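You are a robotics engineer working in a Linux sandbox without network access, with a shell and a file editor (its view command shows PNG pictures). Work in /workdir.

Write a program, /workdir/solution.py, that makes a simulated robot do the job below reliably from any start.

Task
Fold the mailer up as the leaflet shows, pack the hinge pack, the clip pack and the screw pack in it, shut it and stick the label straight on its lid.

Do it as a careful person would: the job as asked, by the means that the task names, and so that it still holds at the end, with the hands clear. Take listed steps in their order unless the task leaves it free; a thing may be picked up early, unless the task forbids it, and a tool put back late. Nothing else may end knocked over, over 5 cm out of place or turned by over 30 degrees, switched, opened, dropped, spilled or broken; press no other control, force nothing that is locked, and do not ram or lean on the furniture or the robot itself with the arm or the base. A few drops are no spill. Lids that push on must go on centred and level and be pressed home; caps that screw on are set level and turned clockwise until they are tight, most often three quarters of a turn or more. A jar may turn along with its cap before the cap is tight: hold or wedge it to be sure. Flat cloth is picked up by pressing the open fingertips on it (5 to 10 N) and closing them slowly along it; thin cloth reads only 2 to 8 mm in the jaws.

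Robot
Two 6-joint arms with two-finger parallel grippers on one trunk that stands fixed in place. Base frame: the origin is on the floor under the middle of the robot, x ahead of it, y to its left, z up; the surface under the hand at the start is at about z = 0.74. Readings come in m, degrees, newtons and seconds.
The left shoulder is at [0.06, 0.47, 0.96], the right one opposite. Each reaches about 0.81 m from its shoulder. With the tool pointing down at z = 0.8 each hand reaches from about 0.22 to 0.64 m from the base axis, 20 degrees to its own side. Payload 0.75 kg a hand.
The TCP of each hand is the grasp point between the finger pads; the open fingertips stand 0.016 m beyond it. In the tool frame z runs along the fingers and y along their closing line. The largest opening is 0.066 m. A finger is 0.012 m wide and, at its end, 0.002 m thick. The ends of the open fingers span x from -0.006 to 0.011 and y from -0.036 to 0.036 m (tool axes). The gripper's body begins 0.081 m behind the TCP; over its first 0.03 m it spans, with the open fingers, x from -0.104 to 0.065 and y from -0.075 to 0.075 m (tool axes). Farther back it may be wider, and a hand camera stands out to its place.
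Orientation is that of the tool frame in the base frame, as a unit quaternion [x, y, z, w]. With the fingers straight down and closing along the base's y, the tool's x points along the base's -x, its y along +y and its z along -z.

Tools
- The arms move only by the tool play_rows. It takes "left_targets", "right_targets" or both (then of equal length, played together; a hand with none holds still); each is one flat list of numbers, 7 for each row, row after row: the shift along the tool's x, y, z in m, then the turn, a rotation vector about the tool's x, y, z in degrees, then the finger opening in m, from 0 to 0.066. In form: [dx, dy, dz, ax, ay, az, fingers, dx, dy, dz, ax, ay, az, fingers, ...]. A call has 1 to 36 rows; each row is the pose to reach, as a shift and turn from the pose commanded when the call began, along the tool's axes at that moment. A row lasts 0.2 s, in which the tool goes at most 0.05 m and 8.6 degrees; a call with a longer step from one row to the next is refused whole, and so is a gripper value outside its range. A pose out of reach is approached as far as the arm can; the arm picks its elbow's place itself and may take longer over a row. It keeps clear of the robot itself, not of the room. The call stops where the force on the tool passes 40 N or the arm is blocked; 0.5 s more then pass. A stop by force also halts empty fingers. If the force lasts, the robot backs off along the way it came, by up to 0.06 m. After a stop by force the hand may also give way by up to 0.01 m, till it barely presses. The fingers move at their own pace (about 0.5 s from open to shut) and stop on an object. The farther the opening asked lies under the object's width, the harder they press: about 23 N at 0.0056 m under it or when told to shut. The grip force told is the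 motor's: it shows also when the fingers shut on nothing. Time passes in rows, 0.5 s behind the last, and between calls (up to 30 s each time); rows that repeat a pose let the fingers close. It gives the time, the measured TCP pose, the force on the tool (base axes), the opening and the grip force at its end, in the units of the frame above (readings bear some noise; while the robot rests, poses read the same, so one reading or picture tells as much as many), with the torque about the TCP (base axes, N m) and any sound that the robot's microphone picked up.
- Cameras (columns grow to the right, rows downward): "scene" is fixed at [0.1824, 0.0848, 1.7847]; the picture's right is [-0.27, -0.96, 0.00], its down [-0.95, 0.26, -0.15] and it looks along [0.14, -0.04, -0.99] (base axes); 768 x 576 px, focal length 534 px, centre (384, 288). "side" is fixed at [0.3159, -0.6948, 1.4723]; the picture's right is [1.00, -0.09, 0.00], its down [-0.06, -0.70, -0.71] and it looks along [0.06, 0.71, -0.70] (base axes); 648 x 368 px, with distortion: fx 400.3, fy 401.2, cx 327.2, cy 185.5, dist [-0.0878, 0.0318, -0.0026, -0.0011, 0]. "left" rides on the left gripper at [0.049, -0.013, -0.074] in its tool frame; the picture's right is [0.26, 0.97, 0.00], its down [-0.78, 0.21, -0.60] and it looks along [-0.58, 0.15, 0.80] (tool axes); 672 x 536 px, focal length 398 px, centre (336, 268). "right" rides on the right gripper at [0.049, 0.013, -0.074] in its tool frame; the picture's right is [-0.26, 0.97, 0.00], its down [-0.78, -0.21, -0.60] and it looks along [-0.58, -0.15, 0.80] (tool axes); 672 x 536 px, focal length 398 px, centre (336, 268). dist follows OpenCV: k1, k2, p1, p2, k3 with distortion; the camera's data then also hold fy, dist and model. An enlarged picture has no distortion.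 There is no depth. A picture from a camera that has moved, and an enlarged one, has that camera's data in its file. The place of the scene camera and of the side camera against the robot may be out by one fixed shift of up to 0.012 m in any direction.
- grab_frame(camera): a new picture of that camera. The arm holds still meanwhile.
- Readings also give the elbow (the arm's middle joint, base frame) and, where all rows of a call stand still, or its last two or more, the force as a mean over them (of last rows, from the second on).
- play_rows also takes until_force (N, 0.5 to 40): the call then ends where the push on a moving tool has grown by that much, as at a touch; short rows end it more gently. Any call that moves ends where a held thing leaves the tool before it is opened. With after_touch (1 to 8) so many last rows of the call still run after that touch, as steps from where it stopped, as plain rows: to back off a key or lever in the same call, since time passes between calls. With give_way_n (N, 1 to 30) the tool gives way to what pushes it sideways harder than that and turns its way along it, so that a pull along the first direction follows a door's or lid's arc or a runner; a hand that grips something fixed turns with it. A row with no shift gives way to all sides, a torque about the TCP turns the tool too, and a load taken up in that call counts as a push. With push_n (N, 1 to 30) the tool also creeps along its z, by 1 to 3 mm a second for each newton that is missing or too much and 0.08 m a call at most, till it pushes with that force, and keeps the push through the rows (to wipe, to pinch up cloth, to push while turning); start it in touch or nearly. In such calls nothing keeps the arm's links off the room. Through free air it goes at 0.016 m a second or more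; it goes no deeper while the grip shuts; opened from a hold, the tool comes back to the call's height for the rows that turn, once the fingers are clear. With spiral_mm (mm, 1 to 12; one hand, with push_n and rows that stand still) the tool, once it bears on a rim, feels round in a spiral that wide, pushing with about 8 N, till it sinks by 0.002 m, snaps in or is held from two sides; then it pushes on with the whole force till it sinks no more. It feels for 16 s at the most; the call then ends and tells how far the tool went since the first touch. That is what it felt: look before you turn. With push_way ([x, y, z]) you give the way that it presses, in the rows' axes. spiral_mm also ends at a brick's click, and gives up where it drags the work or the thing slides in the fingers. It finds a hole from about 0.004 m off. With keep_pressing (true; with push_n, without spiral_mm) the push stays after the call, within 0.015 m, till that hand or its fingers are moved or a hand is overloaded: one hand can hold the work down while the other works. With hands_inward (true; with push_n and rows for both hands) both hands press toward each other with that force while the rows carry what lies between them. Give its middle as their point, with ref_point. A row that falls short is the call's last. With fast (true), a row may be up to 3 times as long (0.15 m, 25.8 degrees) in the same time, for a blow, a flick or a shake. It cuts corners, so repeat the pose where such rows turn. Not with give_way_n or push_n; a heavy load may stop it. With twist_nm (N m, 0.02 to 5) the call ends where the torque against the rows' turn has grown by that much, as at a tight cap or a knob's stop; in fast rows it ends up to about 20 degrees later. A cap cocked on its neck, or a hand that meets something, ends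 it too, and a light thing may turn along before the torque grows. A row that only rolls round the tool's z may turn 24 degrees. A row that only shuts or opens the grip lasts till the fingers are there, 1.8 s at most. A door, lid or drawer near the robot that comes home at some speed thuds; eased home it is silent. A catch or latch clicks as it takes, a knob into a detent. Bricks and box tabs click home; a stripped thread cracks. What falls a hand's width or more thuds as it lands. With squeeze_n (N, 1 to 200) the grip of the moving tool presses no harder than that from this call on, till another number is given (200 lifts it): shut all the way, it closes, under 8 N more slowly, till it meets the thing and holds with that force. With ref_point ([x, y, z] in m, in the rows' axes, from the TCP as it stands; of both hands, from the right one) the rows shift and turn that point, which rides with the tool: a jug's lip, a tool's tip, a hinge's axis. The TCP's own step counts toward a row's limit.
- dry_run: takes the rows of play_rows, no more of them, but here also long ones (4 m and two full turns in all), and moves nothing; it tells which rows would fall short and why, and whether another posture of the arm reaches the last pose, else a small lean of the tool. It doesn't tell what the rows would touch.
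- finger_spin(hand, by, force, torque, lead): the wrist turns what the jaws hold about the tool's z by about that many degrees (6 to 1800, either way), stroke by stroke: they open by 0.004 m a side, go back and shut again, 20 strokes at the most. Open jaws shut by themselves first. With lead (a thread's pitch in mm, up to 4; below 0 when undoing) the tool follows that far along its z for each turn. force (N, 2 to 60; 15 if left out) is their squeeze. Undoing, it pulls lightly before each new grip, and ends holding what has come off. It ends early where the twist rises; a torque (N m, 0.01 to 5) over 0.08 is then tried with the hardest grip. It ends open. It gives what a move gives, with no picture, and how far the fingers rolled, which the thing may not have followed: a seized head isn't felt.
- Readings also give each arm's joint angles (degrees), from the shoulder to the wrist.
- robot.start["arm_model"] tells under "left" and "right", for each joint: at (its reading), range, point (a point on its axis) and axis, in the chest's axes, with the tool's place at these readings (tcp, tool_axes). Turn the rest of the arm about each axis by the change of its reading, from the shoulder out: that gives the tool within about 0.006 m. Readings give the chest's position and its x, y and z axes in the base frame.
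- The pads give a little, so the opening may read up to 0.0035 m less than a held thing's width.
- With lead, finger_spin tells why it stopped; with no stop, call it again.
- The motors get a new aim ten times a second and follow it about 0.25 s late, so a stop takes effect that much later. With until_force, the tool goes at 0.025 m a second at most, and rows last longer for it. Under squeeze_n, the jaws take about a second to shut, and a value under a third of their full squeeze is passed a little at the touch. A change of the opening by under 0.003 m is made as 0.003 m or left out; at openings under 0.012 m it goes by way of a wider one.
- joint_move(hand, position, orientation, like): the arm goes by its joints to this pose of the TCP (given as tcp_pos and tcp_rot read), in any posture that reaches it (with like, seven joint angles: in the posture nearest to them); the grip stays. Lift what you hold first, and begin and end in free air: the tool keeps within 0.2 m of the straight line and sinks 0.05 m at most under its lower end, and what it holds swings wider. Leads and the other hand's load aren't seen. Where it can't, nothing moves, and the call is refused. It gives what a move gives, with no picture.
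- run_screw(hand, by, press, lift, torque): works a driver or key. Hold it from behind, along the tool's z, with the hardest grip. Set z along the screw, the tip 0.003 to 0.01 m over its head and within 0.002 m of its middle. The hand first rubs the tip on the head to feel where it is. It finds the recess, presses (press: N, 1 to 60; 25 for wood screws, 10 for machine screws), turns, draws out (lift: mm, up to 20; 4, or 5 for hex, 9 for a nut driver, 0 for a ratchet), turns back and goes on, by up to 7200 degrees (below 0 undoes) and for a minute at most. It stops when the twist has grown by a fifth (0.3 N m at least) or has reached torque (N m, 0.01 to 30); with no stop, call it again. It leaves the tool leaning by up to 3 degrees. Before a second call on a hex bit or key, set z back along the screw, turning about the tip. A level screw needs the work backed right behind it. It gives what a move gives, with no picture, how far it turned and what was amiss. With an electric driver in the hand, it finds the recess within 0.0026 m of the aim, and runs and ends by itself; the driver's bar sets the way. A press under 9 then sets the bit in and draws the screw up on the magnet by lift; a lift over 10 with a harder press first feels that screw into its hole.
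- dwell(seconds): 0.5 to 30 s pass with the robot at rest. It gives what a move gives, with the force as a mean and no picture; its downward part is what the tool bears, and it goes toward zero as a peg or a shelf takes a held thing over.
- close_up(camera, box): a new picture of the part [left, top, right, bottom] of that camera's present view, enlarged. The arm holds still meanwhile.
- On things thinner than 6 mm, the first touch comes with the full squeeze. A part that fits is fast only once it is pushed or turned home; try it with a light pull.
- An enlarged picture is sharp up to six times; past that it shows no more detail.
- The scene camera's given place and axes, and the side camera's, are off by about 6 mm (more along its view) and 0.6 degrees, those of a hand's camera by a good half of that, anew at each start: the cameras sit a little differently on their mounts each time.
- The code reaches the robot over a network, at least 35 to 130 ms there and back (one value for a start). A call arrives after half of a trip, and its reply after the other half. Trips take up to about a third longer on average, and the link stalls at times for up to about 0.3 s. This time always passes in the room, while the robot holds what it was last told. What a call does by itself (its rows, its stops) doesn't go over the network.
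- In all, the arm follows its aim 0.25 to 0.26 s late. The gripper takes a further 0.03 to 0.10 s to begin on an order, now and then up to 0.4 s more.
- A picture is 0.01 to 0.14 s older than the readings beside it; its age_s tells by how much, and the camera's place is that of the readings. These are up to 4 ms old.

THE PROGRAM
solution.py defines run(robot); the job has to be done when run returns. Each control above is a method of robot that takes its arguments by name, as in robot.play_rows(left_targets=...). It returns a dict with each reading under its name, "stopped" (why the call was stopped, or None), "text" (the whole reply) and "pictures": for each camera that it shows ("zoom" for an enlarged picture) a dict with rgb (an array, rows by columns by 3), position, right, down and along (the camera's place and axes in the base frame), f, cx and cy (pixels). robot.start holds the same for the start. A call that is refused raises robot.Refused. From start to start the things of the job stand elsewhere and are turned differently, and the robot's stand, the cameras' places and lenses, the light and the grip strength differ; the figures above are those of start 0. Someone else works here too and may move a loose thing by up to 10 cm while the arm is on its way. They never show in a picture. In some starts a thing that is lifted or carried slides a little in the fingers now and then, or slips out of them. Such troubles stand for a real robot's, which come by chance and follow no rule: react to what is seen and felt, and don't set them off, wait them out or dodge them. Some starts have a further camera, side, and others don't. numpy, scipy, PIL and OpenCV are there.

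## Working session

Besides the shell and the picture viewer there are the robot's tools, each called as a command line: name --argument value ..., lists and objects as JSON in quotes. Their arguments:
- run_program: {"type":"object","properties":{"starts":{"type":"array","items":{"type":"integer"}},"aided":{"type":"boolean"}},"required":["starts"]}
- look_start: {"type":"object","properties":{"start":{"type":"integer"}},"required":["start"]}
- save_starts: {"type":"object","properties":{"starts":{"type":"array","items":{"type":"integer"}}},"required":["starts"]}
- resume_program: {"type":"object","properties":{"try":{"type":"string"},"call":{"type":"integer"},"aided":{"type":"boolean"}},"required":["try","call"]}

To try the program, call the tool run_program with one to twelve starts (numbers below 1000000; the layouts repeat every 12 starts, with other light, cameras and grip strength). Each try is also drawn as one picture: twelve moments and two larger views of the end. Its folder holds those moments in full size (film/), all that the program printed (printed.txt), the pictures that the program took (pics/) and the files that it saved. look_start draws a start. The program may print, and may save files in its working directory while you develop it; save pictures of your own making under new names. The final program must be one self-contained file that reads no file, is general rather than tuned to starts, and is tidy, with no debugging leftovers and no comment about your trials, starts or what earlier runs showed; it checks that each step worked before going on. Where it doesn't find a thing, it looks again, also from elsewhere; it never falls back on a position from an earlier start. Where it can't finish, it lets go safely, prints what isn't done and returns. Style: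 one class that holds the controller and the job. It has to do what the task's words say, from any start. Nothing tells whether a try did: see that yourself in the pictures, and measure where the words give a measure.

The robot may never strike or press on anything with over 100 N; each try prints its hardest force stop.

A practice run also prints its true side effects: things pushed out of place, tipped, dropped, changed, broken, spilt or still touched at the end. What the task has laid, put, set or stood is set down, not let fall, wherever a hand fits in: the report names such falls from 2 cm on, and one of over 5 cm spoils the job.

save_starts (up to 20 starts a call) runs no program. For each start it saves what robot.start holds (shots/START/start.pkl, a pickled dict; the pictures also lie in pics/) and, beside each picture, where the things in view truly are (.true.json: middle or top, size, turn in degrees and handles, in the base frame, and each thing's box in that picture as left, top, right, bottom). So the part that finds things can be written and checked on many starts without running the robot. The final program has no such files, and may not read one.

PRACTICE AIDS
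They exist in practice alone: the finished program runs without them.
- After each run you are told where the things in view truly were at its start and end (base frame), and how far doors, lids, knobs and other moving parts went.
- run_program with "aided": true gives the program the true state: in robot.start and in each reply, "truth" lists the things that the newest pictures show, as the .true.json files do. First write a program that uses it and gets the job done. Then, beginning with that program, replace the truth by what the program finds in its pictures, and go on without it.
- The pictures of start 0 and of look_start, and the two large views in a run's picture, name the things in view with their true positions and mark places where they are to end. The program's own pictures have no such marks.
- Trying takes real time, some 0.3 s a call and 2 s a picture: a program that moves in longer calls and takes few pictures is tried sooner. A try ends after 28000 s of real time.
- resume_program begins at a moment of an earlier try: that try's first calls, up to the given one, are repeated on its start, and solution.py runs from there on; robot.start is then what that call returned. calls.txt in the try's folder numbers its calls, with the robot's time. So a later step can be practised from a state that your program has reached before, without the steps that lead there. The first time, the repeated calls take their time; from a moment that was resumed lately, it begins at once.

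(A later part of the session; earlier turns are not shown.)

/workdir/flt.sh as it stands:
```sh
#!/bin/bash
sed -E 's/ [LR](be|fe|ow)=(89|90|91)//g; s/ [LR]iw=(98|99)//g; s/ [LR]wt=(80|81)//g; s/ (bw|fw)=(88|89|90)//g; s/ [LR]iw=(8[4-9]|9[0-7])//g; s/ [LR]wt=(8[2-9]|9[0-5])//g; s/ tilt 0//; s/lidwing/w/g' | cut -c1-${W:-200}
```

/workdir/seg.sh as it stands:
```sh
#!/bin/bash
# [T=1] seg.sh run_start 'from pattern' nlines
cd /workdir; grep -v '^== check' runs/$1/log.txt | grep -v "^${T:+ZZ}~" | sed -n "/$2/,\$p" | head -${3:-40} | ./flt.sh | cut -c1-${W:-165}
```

```bash
cd /workdir; T=1 W=130 ./seg.sh 114_start74 '===== the left side wall 0' 130 | cut -c1-110 | head -125
```

```text
===== the left side wall 0 352 597.6
~ 354 t=607.1 r p=[ 77.4 -12.7  12.3] e=[-2.6  1.3  1.3] F=[0. 0. 0.] op=0
~ 355 t=608.0 r p=[ 79.2 -13.6  11.2] e=[-0.8  0.4  0.2] F=[0. 0. 0.] op=0
~ 356 t=608.8 r p=[ 80.3 -14.6  11. ] e=[ 0.3 -0.6 -0. ] F=[0. 0. 0.] op=0
~ 357 t=610.7 r p=[ 81.1 -13.9   3.4] e=[1.1 0.1 0.4] F=[  0.   0. -18.] op=0
~ 359 t=614.4 l p=[-187.2   -8.2   11.3] e=[ 1.8 -0.2  0.7] F=[0. 0. 0.] op=66 | r p=[ 81.2 -14.    3.5] e=[1.
~ 360 t=615.2 l p=[-190.    -7.1   10.4] e=[-1.   0.9 -0.2] F=[0. 0. 0.] op=66 | r p=[ 81.2 -14.    3.5] e=[1.
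~ 361 t=616.3 l p=[-189.5   -8.6   11.3] e=[-0.5 -0.6  0.7] F=[0. 0. 0.] op=66 | r p=[ 81.2 -14.    3.5] e=[1.
~ 362 t=617.7 l p=[-190.4   -9.8    4.8] e=[-2.3 -1.8  0.2] F=[ 0.  0. -4.] op=66 | r p=[ 81.2 -13.9   3.4] e=
~ 363 t=619.1 l p=[-180.    -9.1    5.1] e=[ 0.  -1.1  0.3] F=[ 3.   0.  -1.5] op=66 | r p=[ 81.1 -13.9   3.3]
~ 364 t=620.2 l p=[-179.9   -9.1    5.1] e=[ 0.1 -1.1  0.3] F=[ 3.  0. -5.] op=66 | r p=[ 81.1 -13.8   3.4] e=
~ 365 t=621.2 l p=[-179.7   -9.1    5.2] e=[ 0.3 -1.1  0.4] F=[4. 0. 0.] op=66 | r p=[ 81.2 -13.8   3.3] e=[1.
~ 366 t=625.7 l p=[-164.4  -10.1   45.5] e=[-2.  -2.1 -1. ] F=[ 2.4  0.  -0.8] op=66 | r p=[ 81.2 -14.    3.4]
crank 4.0 0.2 0.3 [-1.98 -2.12 -0.98]
~ 367 t=626.9 l p=[-191.    -8.7   46.9] e=[-2.  -0.7  0.4] F=[0. 0. 0.] op=66 | r p=[ 81.3 -14.1   3.4] e=[ 1
~ 369 t=639.3 l p=[-208.8  -13.    40.2] e=[-0.8  3.1  5.5] F=[0. 0. 0.] op=64 | r p=[ 81.5 -14.1   3.4] e=[ 1
~ 370 t=640.1 l p=[-207.6  -12.    39.5] e=[0.4 4.  4.8] F=[0. 0. 0.] op=63 | r p=[ 81.5 -14.1   3.3] e=[ 1.5 
~ 371 t=640.9 l p=[-207.1  -11.7   39.3] e=[0.9 4.3 4.6] F=[0. 0. 0.] op=63 | r p=[ 81.4 -14.1   3.3] e=[ 1.4 
~ 372 t=641.8 l p=[-206.5  -11.8   38.9] e=[1.5 4.2 4.2] F=[0. 0. 0.] op=63 | r p=[ 81.4 -14.1   3.3] e=[ 1.4 
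~ 373 t=642.6 l p=[-206.   -12.2   38.6] e=[2.  3.8 3.9] F=[0. 0. 0.] op=62 | r p=[ 81.4 -14.1   3.3] e=[ 1.4 
STOP 374 stopped in row 3 (left hand): the force on the tool passed its limit at 40 N (the readings are from a
~ 374 t=643.9 l p=[-205.   -11.9   40.4] e=[0. 0. 0.] F=[0. 0. 0.] op=65 | r p=[ 81.4 -14.2   3.5] e=[0. 0. 0.
Trouble with the left side wall: stopped in row 3 (left hand): the force on the tool passed its limit at 40 N 
~ 375 t=646.8 l p=[-255.2   -1.8   84.2] e=[ 1.8 -0.1 -3.9] F=[0. 0. 0.] op=66
~ 376 t=649.6 r p=[ 92.  -18.1  85.8] e=[-2.8  3.   9.1] F=[0. 0. 0.] op=10
     fit 0.97 [393.3 -15.5] -87.9 front=92 back=88 outerL=1 topL=2 innerL=1
===== the left side wall 1 380 655.3
~ 382 t=662.4 r p=[ 79.5 -16.2   9.7] e=[-0.5 -2.2 -1.3] F=[0. 0. 0.] op=0
~ 383 t=663.3 r p=[ 82.9 -14.    9.2] e=[ 2.9 -0.  -1.8] F=[0. 0. 0.] op=0
~ 384 t=664.1 r p=[ 81.1 -13.8  10.4] e=[ 1.1  0.2 -0.6] F=[0. 0. 0.] op=0
~ 385 t=664.9 r p=[ 79.5 -13.3  11. ] e=[-0.5  0.7 -0. ] F=[0. 0. 0.] op=0
~ 386 t=665.8 r p=[ 80.3 -13.6  11.7] e=[0.3 0.4 0.7] F=[0. 0. 0.] op=0
~ 387 t=667.6 r p=[ 80.6 -14.2   3.3] e=[ 0.6 -0.2  0.3] F=[  0.   0. -18.] op=0
~ 389 t=671.1 l p=[-188.7   -9.1   11.5] e=[ 0.3 -1.1  0.9] F=[0. 0. 0.] op=66 | r p=[ 80.6 -14.2   3.3] e=[ 0
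~ 390 t=672.0 l p=[-190.1   -9.3    9.3] e=[-1.  -1.3 -1.3] F=[0. 0. 0.] op=66 | r p=[ 80.6 -14.2   3.3] e=[ 0
~ 391 t=672.8 l p=[-188.7   -7.9   10.2] e=[ 0.3  0.1 -0.4] F=[0. 0. 0.] op=66 | r p=[ 80.6 -14.2   3.3] e=[ 0
~ 392 t=674.3 l p=[-187.5   -7.     4.6] e=[0.5 1.  0. ] F=[ 0.  0. -4.] op=66 | r p=[ 80.6 -14.2   3.3] e=[ 0
~ 393 t=675.7 l p=[-178.5   -7.1    5.1] e=[1.6 0.9 0.5] F=[ 3.   0.  -1.5] op=66 | r p=[ 80.6 -14.1   3.3] e=
~ 394 t=676.8 l p=[-178.2   -7.     5. ] e=[1.8 1.  0.4] F=[ 3.  0. -5.] op=66 | r p=[ 80.8 -14.1   3.2] e=[ 0
~ 395 t=677.9 l p=[-177.9   -6.9    5.2] e=[2.1 1.1 0.6] F=[4.5 0.  0. ] op=66 | r p=[ 80.8 -14.1   3.3] e=[ 0
~ 396 t=682.4 l p=[-154.6  -10.9   46.8] e=[ 6.  -2.9  0.5] F=[ 2.6  0.  -1. ] op=66 | r p=[ 80.8 -14.3   3.3]
  more -4.5 -1.0
~ 397 t=683.4 l p=[-154.2  -10.5   47.6] e=[ 6.4 -2.5  1.3] F=[ 1.9  0.  -1.8] op=66 | r p=[ 80.7 -14.4   3.3]
  more -5.4 -1.5
~ 398 t=684.5 l p=[-153.9  -10.1   47.8] e=[ 6.8 -2.1  1.4] F=[ 1.6  0.  -2.1] op=66 | r p=[ 80.7 -14.3   3.2]
crank 4.5 0.0 2.1 [ 6.79 -2.06  1.41]
~ 399 t=685.7 l p=[-189.2   -6.1   46.5] e=[-0.2  1.9  0.1] F=[0. 0. 0.] op=66 | r p=[ 80.7 -14.4   3.3] e=[ 0
~ 401 t=698.5 l p=[-209.7  -15.5   40.9] e=[-1.7  0.5  6.2] F=[0. 0. 0.] op=64 | r p=[ 80.7 -14.3   3.2] e=[ 0
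~ 402 t=699.3 l p=[-207.   -13.6   39.8] e=[1.  2.5 5.1] F=[0. 0. 0.] op=64 | r p=[ 80.7 -14.2   3.2] e=[ 0.7 
~ 403 t=700.2 l p=[-206.3  -12.8   39.3] e=[1.7 3.2 4.6] F=[0. 0. 0.] op=63 | r p=[ 80.6 -14.2   3.2] e=[ 0.6 
~ 404 t=701.0 l p=[-205.8  -12.    38.9] e=[2.2 4.  4.3] F=[0. 0. 0.] op=63 | r p=[ 80.6 -14.2   3.1] e=[ 0.6 
~ 405 t=702.0 l p=[-205.8  -12.    38.7] e=[2.3 4.1 4. ] F=[0. 0. 0.] op=62 | r p=[ 80.6 -14.2   3.2] e=[ 0.6 
STOP 406 stopped in row 3 (left hand): the force on the tool passed its limit at 42 N (the readings are from a
~ 406 t=703.2 l p=[-204.3  -12.2   40.8] e=[0. 0. 0.] F=[0. 0. 0.] op=65 | r p=[ 80.6 -14.5   3.3] e=[0. 0. 0.
Trouble with the left side wall: stopped in row 3 (left hand): the force on the tool passed its limit at 42 N 
~ 407 t=705.9 l p=[-256.4   -1.1   85.7] e=[-0.1  0.5 -2.5] F=[0. 0. 0.] op=66
~ 408 t=708.8 r p=[ 90.7 -17.7  86.5] e=[-2.9  2.9  9.8] F=[0. 0. 0.] op=10
     fit 0.974 [392.7 -16.1] -87.4 front=92 back=87 outerL=2 topL=3 innerL=4
===== the left side wall 2 412 714.4
~ 414 t=721.3 r p=[ 79.5 -13.9  12.2] e=[-0.5  0.1  1.2] F=[0. 0. 0.] op=0
~ 415 t=722.2 r p=[ 80.6 -14.7  10. ] e=[ 0.6 -0.7 -1. ] F=[0. 0. 0.] op=0
~ 416 t=723.0 r p=[ 81.  -15.1  11. ] e=[ 1.  -1.1 -0. ] F=[0. 0. 0.] op=0
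~ 417 t=723.9 r p=[ 79.7 -14.1   9.9] e=[-0.3 -0.1 -1.1] F=[0. 0. 0.] op=0
~ 418 t=724.7 r p=[ 80.3 -15.    9.3] e=[ 0.3 -1.  -1.7] F=[0. 0. 0.] op=0
~ 419 t=726.5 r p=[ 78.  -14.2   3.2] e=[-2.  -0.2  0.2] F=[  0.   0. -18.] op=0
~ 421 t=730.1 l p=[-188.8   -8.1   10.6] e=[ 0.3 -0.1  0.1] F=[0. 0. 0.] op=66 | r p=[ 78.  -14.2   3.2] e=[-2
~ 422 t=731.5 l p=[-187.6   -8.     4.6] e=[0.4 0.  0. ] F=[ 0.  0. -4.] op=66 | r p=[ 78.  -14.2   3.2] e=[-2
~ 423 t=733.0 l p=[-175.6   -9.2    5.1] e=[ 4.5 -1.2  0.5] F=[ 3.   0.  -1.5] op=66 | r p=[ 78.  -14.1   3.1]
~ 424 t=734.0 l p=[-175.6   -9.2    5. ] e=[ 4.5 -1.2  0.4] F=[ 3.  0. -5.] op=66 | r p=[ 78.  -14.1   3.1] e=
~ 425 t=735.1 l p=[-175.5   -9.7    5.2] e=[ 4.5 -1.7  0.6] F=[5. 0. 0.] op=66 | r p=[ 77.9 -14.1   3.1] e=[-2
~ 426 t=739.5 l p=[-152.9  -12.5   46.3] e=[ 5.3 -4.5 -0.1] F=[ 2.8  0.  -1.2] op=66 | r p=[ 77.5 -14.2   3.1]
  more -3.6 -0.8
~ 427 t=740.6 l p=[-153.   -12.6   46.6] e=[ 5.2 -4.6  0.3] F=[ 2.2  0.  -1.8] op=66 | r p=[ 77.5 -14.3   3.1]
  more -3.8 -1.5
~ 428 t=741.6 l p=[-154.5  -12.2   46.5] e=[ 3.7 -4.2  0.1] F=[ 1.8  0.  -2.3] op=66 | r p=[ 77.5 -14.4   3.2]
crank 5.0 0.0 4.5 [ 3.69 -4.23  0.15]
~ 429 t=743.1 l p=[-187.5   -7.3   45.7] e=[ 1.5  0.7 -0.6] F=[0. 0. 0.] op=66 | r p=[ 77.5 -14.4   3.2] e=[-2
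~ 431 t=755.8 l p=[-209.4  -11.    40. ] e=[-1.4  5.   5.3] F=[0. 0. 0.] op=64 | r p=[ 77.6 -14.2   3. ] e=[-2
~ 432 t=756.7 l p=[-208.9  -10.8   39.6] e=[-0.9  5.2  4.9] F=[0. 0. 0.] op=64 | r p=[ 77.6 -14.2   3. ] e=[-2
~ 433 t=757.5 l p=[-203.3  -19.    36.7] e=[ 4.8 -3.   2. ] F=[0. 0. 0.] op=63 | r p=[ 77.6 -14.2   3. ] e=[-2
~ 434 t=758.4 l p=[-200.9  -22.3   35.5] e=[ 7.1 -6.2  0.8] F=[0. 0. 0.] op=63 | r p=[ 77.5 -14.1   3. ] e=[-2
Trouble with the left side wall: something is in the left hand's way
~ 435 t=760.8 l p=[-257.5  -13.1   71.2] e=[  1.9  -8.  -11.7] F=[0. 0. 0.] op=66 | r p=[ 77.7 -14.3   3.1] e=
~ 436 t=764.5 r p=[ 92.6 -16.9  75.5] e=[-0.9  3.7 -0.7] F=[0. 0. 0.] op=10
     fit 0.97 [392.6 -16.5] -86.5 front=92 back=87 outerL=2 topL=2 innerL=8
===== the left side wall 3 438 768.4
~ 440 t=775.3 r p=[ 81.8 -19.6   8.9] e=[ 1.8 -5.6 -2.1] F=[0. 0. 0.] op=0
~ 441 t=776.1 r p=[ 80.6 -14.8   9.7] e=[ 0.6 -0.8 -1.3] F=[0. 0. 0.] op=0
~ 442 t=776.9 r p=[ 78.8 -12.3  11.8] e=[-1.2  1.7  0.8] F=[0. 0. 0.] op=0
~ 443 t=777.8 r p=[ 78.1 -12.3  12.9] e=[-1.9  1.7  1.9] F=[0. 0. 0.] op=0
~ 444 t=778.6 r p=[ 80.9 -15.1  11.1] e=[ 0.9 -1.1  0.1] F=[0. 0. 0.] op=0
~ 445 t=780.4 r p=[ 81.  -15.2   3.3] e=[ 1.  -1.2  0.3] F=[  0.   0. -18.] op=0
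~ 447 t=784.0 l p=[-189.4   -8.7    9.8] e=[-0.4 -0.7 -0.8] F=[0. 0. 0.] op=66 | r p=[ 80.9 -15.2   3.2] e=[ 0
~ 448 t=785.4 l p=[-188.1   -8.5    4.8] e=[-0.  -0.5  0.2] F=[ 0.  0. -4.] op=66 | r p=[ 80.9 -15.2   3.2] e=
~ 449 t=786.9 l p=[-177.2  -12.     4.8] e=[ 2.8 -4.   0.1] F=[ 3.   0.  -1.5] op=66 | r p=[ 81.  -15.1   3.1]
~ 450 t=788.0 l p=[-177.1  -11.9    4.8] e=[ 2.9 -3.9  0.1] F=[ 3.  0. -5.] op=66 | r p=[ 81.  -15.1   3.1] e=
~ 451 t=789.1 l p=[-176.8  -11.6    5. ] e=[ 3.2 -3.6  0.2] F=[5. 0. 0.] op=66 | r p=[ 80.9 -15.    3.1] e=[ 0
~ 452 t=793.5 l p=[-152.5  -16.1   44.6] e=[ 7.1 -8.1 -1.9] F=[ 2.8  0.  -1.2] op=66 | r p=[ 80.8 -15.2   3.2]
  more -3.6 -0.8
~ 453 t=794.6 l p=[-152.6  -15.4   45.1] e=[ 7.  -7.4 -1.4] F=[ 2.2  0.  -1.8] op=66 | r p=[ 80.8 -15.2   3.2]
  more -3.8 -1.5
~ 454 t=795.6 l p=[-153.1  -15.6   45.4] e=[ 6.4 -7.6 -1.1] F=[ 1.8  0.  -2.3] op=66 | r p=[ 80.8 -15.2   3.2]
crank 5.0 0.2 3.2 [ 6.42 -7.55 -1.06]
~ 455 t=796.9 l p=[-187.1   -6.5   46. ] e=[ 1.9  1.5 -0.5] F=[0. 0. 0.] op=66 | r p=[ 80.8 -15.3   3.1] e=[ 0
~ 457 t=808.9 l p=[-208.6  -15.3   36.1] e=[-0.5  0.8  1.4] F=[0. 0. 0.] op=65 | r p=[ 80.7 -15.2   3.1] e=[ 0
~ 458 t=809.8 l p=[-206.6  -14.3   36.3] e=[1.4 1.8 1.6] F=[0. 0. 0.] op=65 | r p=[ 80.7 -15.2   3.1] e=[ 0.7 
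~ 459 t=810.6 l p=[-206.4  -14.2   36.1] e=[1.6 1.8 1.4] F=[0. 0. 0.] op=65 | r p=[ 80.7 -15.2   3.1] e=[ 0.7 
~ 460 t=811.4 l p=[-206.1  -14.8   35.9] e=[2.  1.3 1.2] F=[0. 0. 0.] op=65 | r p=[ 80.7 -15.2   3.1] e=[ 0.7 
~ 461 t=812.3 l p=[-206.7  -18.7   35.3] e=[ 1.3 -2.7  0.6] F=[0. 0. 0.] op=65 | r p=[ 80.7 -15.2   3.1] e=[ 0
~ 462 t=813.5 l p=[-207.5  -18.7   33.9] e=[ 0.5 -2.7  6.2] F=[ 0.  0. -3.] op=63 | r p=[ 80.7 -15.1   3. ] e=
~ 463 t=816.4 l p=[-178.7  -21.5   30.9] e=[-0.6 -5.5 -5. ] F=[1. 0. 0.] op=66 | r p=[ 80.7 -15.3   3.1] e=[ 0
~ 464 t=820.6 l p=[-81.9 -20.5  95. ] e=[-0.9 -4.5 -5.2] F=[1.7 0.  0. ] op=66 | r p=[ 80.7 -15.3   3.1] e=[ 0
~ 465 t=822.0 l p=[-72.2 -22.6  92.7] e=[-1.7 -6.4 -5.3] F=[ 3.4  0.  -2.5] op=65 | r p=[ 80.7 -15.2   3.1] e=
~ 466 t=823.7 l p=[-66.  -22.8  82.1] e=[-5.2 -6.4 -4.2] F=[ 0.3  0.  -4.2] op=64 | r p=[ 80.9 -15.    3. ] e=
  more -2.0 -0.9
~ 467 t=824.8 l p=[-65.7 -22.7  81.9] e=[-4.8 -6.3 -4.4] F=[-0.1  0.  -3.3] op=65 | r p=[ 80.9 -15.1   3. ] e=
  more -2.4 -1.5
~ 468 t=825.8 l p=[-65.6 -22.5  82.3] e=[-4.7 -6.1 -4. ] F=[-0.3  0.  -2.8] op=65 | r p=[ 80.9 -15.1   3. ] e=
~ 470 t=832.5 l p=[-72.5 -18.6  91. ] e=[-4.3 -2.5 -5.5] F=[0. 0. 0.] op=66 | r p=[ 80.9 -15.2   3.1] e=[ 0.9 
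~ 471 t=833.9 l p=[-91.4 -19.9 138.4] e=[-3.2 -3.7 -8.1] F=[0. 0. 0.] op=66 | r p=[ 80.9 -15.3   3.2] e=[ 0.9 
~ 472 t=837.4 r p=[ 79.8 -16.2  82.5] e=[-0.2 -2.2 -2.5] F=[0. 0. 0.] op=10
     fit 0.957 [393.4 -18.6] -86.5 front=91 back=84 outerL=50 topL=42 innerL=42
===== the left inner wall 0 474 841.3
~ 476 t=845.8 r p=[ 81.  -15.3   9. ] e=[ 1.  -1.3 -2. ] F=[0. 0. 0.] op=0
~ 477 t=846.7 r p=[ 81.  -14.8   9.8] e=[ 1.  -0.8 -1.2] F=[0. 0. 0.] op=0
```

```bash
cd /workdir; grep -H '^Trouble' runs/1{08,13,14}_start*/log.txt | cut -c6-150
```

```text
108_start48/log.txt:Trouble with the hinge pack: the hinge pack is not in the fingers
108_start55/log.txt:Trouble with the clip pack: the clip pack is not in the fingers
108_start56/log.txt:Trouble with the right side wall: a hand fell short of its way
108_start56/log.txt:Trouble with the right side wall: stopped in row 26 (right hand): the force on the tool passed its limit at 40 N (the reading
108_start56/log.txt:Trouble with the right side wall: stopped in row 30 (right hand): the force on the tool passed its limit at 41 N (the reading
108_start56/log.txt:Trouble with the right side wall: stopped in row 30 (right hand): the force on the tool passed its limit at 46 N (the reading
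108_start59/log.txt:Trouble with raising the lid: a hand fell short of its way
108_start59/log.txt:Trouble with raising the lid: a hand fell short of its way
108_start59/log.txt:Trouble with raising the lid: a hand fell short of its way
114_start74/log.txt:Trouble with the front wall: something is in the left hand's way
114_start74/log.txt:Trouble with the left side wall: stopped in row 3 (left hand): the force on the tool passed its limit at 40 N (the readings a
114_start74/log.txt:Trouble with the left side wall: stopped in row 3 (left hand): the force on the tool passed its limit at 42 N (the readings a
114_start74/log.txt:Trouble with the left side wall: something is in the left hand's way
114_start76/log.txt:Trouble with the label: the right hand cannot reach [ 542. -429.  859.]
114_start76/log.txt:Trouble with the label: the right hand cannot reach [ 542. -429.  859.]
114_start76/log.txt:Trouble with the label: the right hand cannot reach [ 542. -429.  859.]
114_start76/log.txt:Trouble with the label: the right hand cannot reach [ 542. -429.  859.]
```

```bash
cd /workdir; cat src/f_pack.py; cat src/i_job.py; cat src/z_run.py
```

```text
    # ------------------------------------------------------------------ the packs
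    def find_pack(self, view, name):
        """Where a view shows a pack: its foot in the base frame, its yaw and its size as it lies; or None."""
        channel, least, (length, width, height), _ = PACKS[name]
        own = view.soft[..., channel]
        mask = (own - np.delete(view.soft, channel, 2).max(2)) / (own + 20) > least
        mask = cv2.morphologyEx(mask.astype(np.uint8), cv2.MORPH_CLOSE, np.ones((7, 7), np.uint8))
        ways, found = A([turn("z", angle)[:2, 0] for angle in range(0, 360, 10)]).T, []
        for blob in cv2.findContours(mask, cv2.RETR_EXTERNAL, cv2.CHAIN_APPROX_SIMPLE)[0]:
            pixels = cv2.convexHull(blob)[:, 0] + 0.5
            outline = view.point(pixels, self.table + height)
            middle, area = outline.mean(0), cv2.contourArea(outline[:, :2].astype(np.float32))
            ahead = (middle - view.place) @ view.axes[:, 2] > 0
            if not (ahead and 0.25 < area / (length * width) < 3 and 170 < middle[0] < 760 and abs(middle[1]) < 640):
                continue
            scale = norm(middle - view.place) / view.f
            for size, yaw in product(A([(length, width, height), (length, height, width)]), (0, 60, 120)):
                def misfit(x):
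                    corners = (CUBE * size) @ turn("z", x[2]).T + [x[0], x[1], self.table]
                    return scale * ((view.pixel(corners) @ ways).max(0) - (pixels @ ways).max(0) - 0.5)
                fit = least_squares(misfit, [*middle[:2], yaw], loss="cauchy", f_scale=1.5, max_nfev=30)
                found.append((fit.cost + 25 * (size[2] > height), A([*fit.x[:2], self.table]), fit.x[2], size))
        self.cost = min(found, key=lambda f: f[0])[0] if found else None
        return min(found, key=lambda f: f[0])[1:] if found else None

    def locate(self, name):
        """Notes where a pack lies, by the scene camera or else by the left hand's from several places."""
        for view in self.looks("left", (400, 570), (430, 150), (300, 300), (430, 400), (280, 500), (330, 0)):
            seen = self.find_pack(view, name)
            if seen and not view.hand:
                seen = self.find_pack(self.scene_view(seen[0], 300), name)
            if seen:
                self.packs[name] = seen
                print('locate', name, seen, self.cost)
                return
        raise Trouble(f"the {name} is not to be seen")

    def still_there(self, h, name, place, tool):
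        """Brings a hand over a place on a pack and measures the pack from there; tells whether it lay as expected."""
        foot, yaw, _ = self.packs[name]
        self.fly(**{h: (place + 62 * UP + 12 * tool[:, 0], tool, 66)})
        self.call("dwell", seconds=0.5)
        seen = self.find_pack(self.hand_view(h), name)
        if seen is None:
            raise Trouble(f"the {name} is not where it was")
        self.packs[name] = seen
        print('seen', name, seen, self.cost, seen[0] - foot)
        return norm(seen[0] - foot) < 14 and abs(wrap(seen[1] - yaw, 180)) < 20

    def pack_top(self, name):
        """Points on a pack's top, in the base frame."""
        foot, yaw, size = self.packs[name]
        return foot + (PACK_TOP * size) @ turn("z", yaw).T

    def in_mailer(self, name):
        return (abs(self.local(self.packs[name][0])[:2]) < [90, 54]).all()

    def stowed(self, name):
        """Whether a pack lies at its place in the mailer and leaves room for wings and tuck flap."""
        top = self.local(self.pack_top(name))[:, :2]
        return (abs(top - [0, 10]) < [82, 46]).all() and norm(top.mean(0) - PACKS[name][3]) < 16

    def plan_slide(self, h, name):
        """Track and tool axes for a fingertip that slides a pack: in the mailer to its place, else to a free spot."""
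        foot, _, size = self.packs[name]
        start, points = self.local(foot) + size * UP, self.obstacles(h, name)
        if self.in_mailer(name):
            tracks = [np.linspace(start, [*PACKS[name][3], start[2]], 3) + 3 * UP]
        else:
            tracks = [np.linspace(start, self.local([x, y, self.table + size[2]]), 5)
                      for x in range(320, 561, 20) for y in range(290, 471, 20)]
        track = min(tracks, key=lambda track: norm(track[-1] - start) + 4 * sum(
            max(0, 65 - norm(points - place).min()) for place in track[1:]))
        tools = [pointing(azimuth - self.yaw, pitch, 180) for pitch in (78, 62) for azimuth in (-35, 0, -70, 35, -105)]
        return track, max(tools, key=lambda tool: min(
            min(20, clearance(points, place, tool)) - 30 * (not self.easy(h, place, tool)) for place in track))

    def slide_pack(self, h, name):
        track, tool = self.plan_slide(h, name)
        if not self.in_mailer(name) and not self.still_there(h, name, track[0] - 10 * UP, tool):
            raise Trouble(f"the {name} has been moved")
        print('slide', name, self.world(track[0]), self.world(track[-1]))
        self.drag({h: self.plan_slide(h, name)}, 6)

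    def make_room(self):
        """Slides packs aside that lie where the mailer's left end is to be folded."""
        self.todo = "making room"
        for name in PACKS:
            self.locate(name)
        for name in PACKS:
            for _ in range(5):
                if not (abs(self.pack_top(name)[:, :2] - [430, 0]) < [140, 234]).all(1).any():
                    break
                self.venture(lambda: self.slide_pack("left", name))
                self.park("left")
                self.locate(name)

    def grasp_for(self, h, name):
        """Fingertip place and tool axes with which a hand can take a pack by its long sides, or None."""
        foot, yaw, size = self.packs[name]
        place, points = self.local(foot) + (size[2] - 11 + 3 * self.in_mailer(name)) * UP, self.obstacles(h, name)

        def ease(tool):
            joints = [self.solve(h, place + way, tool) for way in (0, 62 * UP + 12 * tool[:, 0])]
            if any(q is None for q in joints):
                return -1
            return min(12, clearance(points, place, tool, size[1] + 20), *(min(q[2] - 20, q[4] - 10, 175 - abs(q[5])) for q in joints))

        tool = max((pointing(yaw - self.yaw + flip, pitch, 180) for pitch in (72, 81, 62) for flip in (0, 180)), key=ease)
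        return (place, tool) if ease(tool) > 3 else None

    def holding(self, h, name):
        if abs(self.opening(h) + 1.5 - self.packs[name][2][1]) > 5:
            raise Trouble(f"the {name} is not in the fingers")

    def close_in(self, h, name):
        """Brings a hand over a pack and checks its place from there; gives the grasp, or None if there is none."""
        for _ in range(4):
            grasp = self.grasp_for(h, name)
            if grasp is None or self.still_there(h, name, *grasp):
                return self.grasp_for(h, name)
        raise Trouble(f"the {name} keeps moving")

    def take_pack(self, h, name, place, tool):
        """Grips a pack gently and lifts it clear."""
        self.fly(**{h: (place + 26 * UP, tool, self.packs[name][2][1] + 20)})
        self.settle(h, within=1.5)
        self.go(h, (place,), step=10)
        if self.lag(h)[2] > 4:
            raise Trouble(f"a finger came down on the {name}")
        self.go(h, (None, None, 0), (None,), (None,), squeeze_n=12)
        self.holding(h, name)
        self.go(h, (place + (34 + 42 * self.in_mailer(name)) * UP,), step=12)
        self.holding(h, name)

    def carry_pack(self, h, name):
        """Carries a pack to beside the mailer, where the hand has room to turn."""
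        joints = [self.goal[h]] + [row[0] for row in self.route(h, A([270 * SIDE[h], -45, 55]), pointing(90, 88, 180), 0, name)]
        self.play({h: [(a + (b - a) * k / 3, 0, 0 * UP) for a, b in zip(joints, joints[1:]) for k in (1, 2, 3)]})
        self.holding(h, name)

    def put_pack(self, h, name):
        """Sets a pack down at its place in the mailer, the hand leaning off the side wall."""
        (x, y), size = PACKS[name][3], self.packs[name][2]
        place, tool = A([x, y, size[2] - 8 + abs(x) / 12]), turn("y", -x / 4) @ pointing(90, 72, 180)
        above = place + 68 * UP + [0, -16, 0]
        self.go(h, ([180 * SIDE[h], -40, above[2] + 6], pointing(90, 82, 180)), step=20)
        self.holding(h, name)
        self.check_place()
        self.go(h, (above, tool), step=20)
        self.holding(h, name)
        self.go(h, (place + 24 * UP,), step=15)
        self.settle(h, within=1.2)
        self.go(h, (place,), (None, None, None, -3 * UP), step=6)
        self.holding(h, name)
        self.go(h, (None, None, size[1] + 6, 0 * UP), (None,))
        self.go(h, (place - 25 * tool[:, 2],), (above + 15 * UP,), step=12)

    def set_down(self, h):
        """Lowers what a hand may hold till it bears on something."""
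        while self.grip[h] == 0 and self.opening(h) > 10 and self.aim(h)[0][2] > 9 and self.lag(h)[2] < 5:
            self.go(h, (self.aim(h)[0] - 6 * UP,))

    def stow(self, h, name):
        """Puts a pack into the mailer, or slides it if the fingers have no room round it."""
        self.laid.discard(name)
        grasp = self.close_in(h, name)
        if grasp is None:
            self.slide_pack(h, name)
        else:
            try:
                self.take_pack(h, name, *grasp)
                self.carry_pack(h, name)
                self.put_pack(h, name)
            except Trouble:
                self.set_down(h)
                raise
        self.laid.add(name)

    # ------------------------------------------------------------------ the job
    def achieve(self, what, where, step, done, *doubtful, holder=None, tries=4):
        """Does a step, with the mailer at that place and held down, till a look at it shows that it has worked."""
        def held_step():
            self.bring(where)
            if holder:
                self.hold_end(holder)
                self.ang('held', holder)
            step(attempt)
            if holder:
                self.release(holder, up=max(40, 85 - self.aim(holder)[0][2]))

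        self.todo = what
        for attempt in self.attempts(what, tries):
            self.venture(held_step)
            self.look(*doubtful)
            if done():
                return
        raise Trouble(f"{tries} tries did not do it")

    def fold_end(self, h, where, roomy):
        """Folds the ears of one end in, raises its side wall at the roomy place and rolls it over them."""
        side = SIDE[h]
        self.achieve(f"the {h} ears", where, lambda attempt: self.fold_ears(h, attempt), lambda: self.ears_in(h),
                     *[(name, side) for name in EARS], "front", "back", holder=OTHER[h])
        self.achieve(f"the {h} side wall", roomy, lambda attempt: self.raise_side(h, attempt),
                     lambda: self.folds["outer", side] > 42, ("outer", side), holder=OTHER[h])
        self.achieve(f"the {h} inner wall", where, lambda attempt: self.close_side(h, attempt),
                     lambda: side in self.locked and self.folds["outer", side] > 80, ("outer", side), holder=OTHER[h])
        self.folds.update(side_folds(side, SIDE_STATES[-1]), front=90.0, back=89.0)

    def fold_tray(self):
        self.achieve("raising the lid", HOME, self.lift_back, lambda: self.folds["back"] > 25, "back")
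        self.achieve("the front wall", LEFT_WORK, self.raise_front, lambda: self.folds["front"] > 84, "front")
        self.achieve("the back wall", LEFT_WORK, self.crease_back, lambda: self.folds["back"] > 85.5, "back")
        self.fold_end("left", LEFT_WORK, LEFT_WORK)
        self.fold_end("right", RIGHT_WORK, self.clear_of_feeder())

    def pack(self, name):
        def done():
            self.locate(name)
            return name in self.laid and self.stowed(name)

        self.locate(name)
        self.achieve(f"the {name}", RIGHT_WORK, lambda _: self.stow("left", name), done, tries=6)

    def shut(self):
        self.achieve("the tuck flap", RIGHT_WORK, lambda attempt: self.crease_tuck("left", 116 + 5 * attempt),
                     lambda: self.look_aside("tuck", 45, 170, 50) > 50, holder="right")
        for h in HANDS:
            self.achieve(f"the {h} wing", RIGHT_WORK, lambda attempt: self.crease_wing(h, 170 + 2 * attempt),
                         lambda: self.folds["wing", SIDE[h]] > 78, ("wing", SIDE[h]))
        self.achieve("shutting the lid", RIGHT_WORK, lambda attempt: self.shut_lid("left", attempt),
                     self.lid_is_shut, "lid")

    def work(self):
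        self.get_ready()
        self.view_room()
        self.make_room()
        self.fold_tray()
        for name in PACKS:
            self.pack(name)
        self.shut()
        self.achieve("the label", LABEL_WORK, lambda _: self.stick_label(), self.labelled)
        self.achieve("pressing the label down", LABEL_WORK, lambda _: self.dab_label("left"), self.lid_is_shut)
        self.park(*HANDS)

    def finish(self):
        """Does the job; where it cannot be finished, lets go and tells what is left."""
        try:
            self.work()
        except Trouble as trouble:
            print(f"Not done: {self.todo} and all that follows ({trouble}).")
            self.let_go()
            with suppress(Trouble):
                self.park(*HANDS)
        else:
            print("The mailer is folded, packed, shut and labelled.")


def run(robot):
    Job(robot).finish()
```

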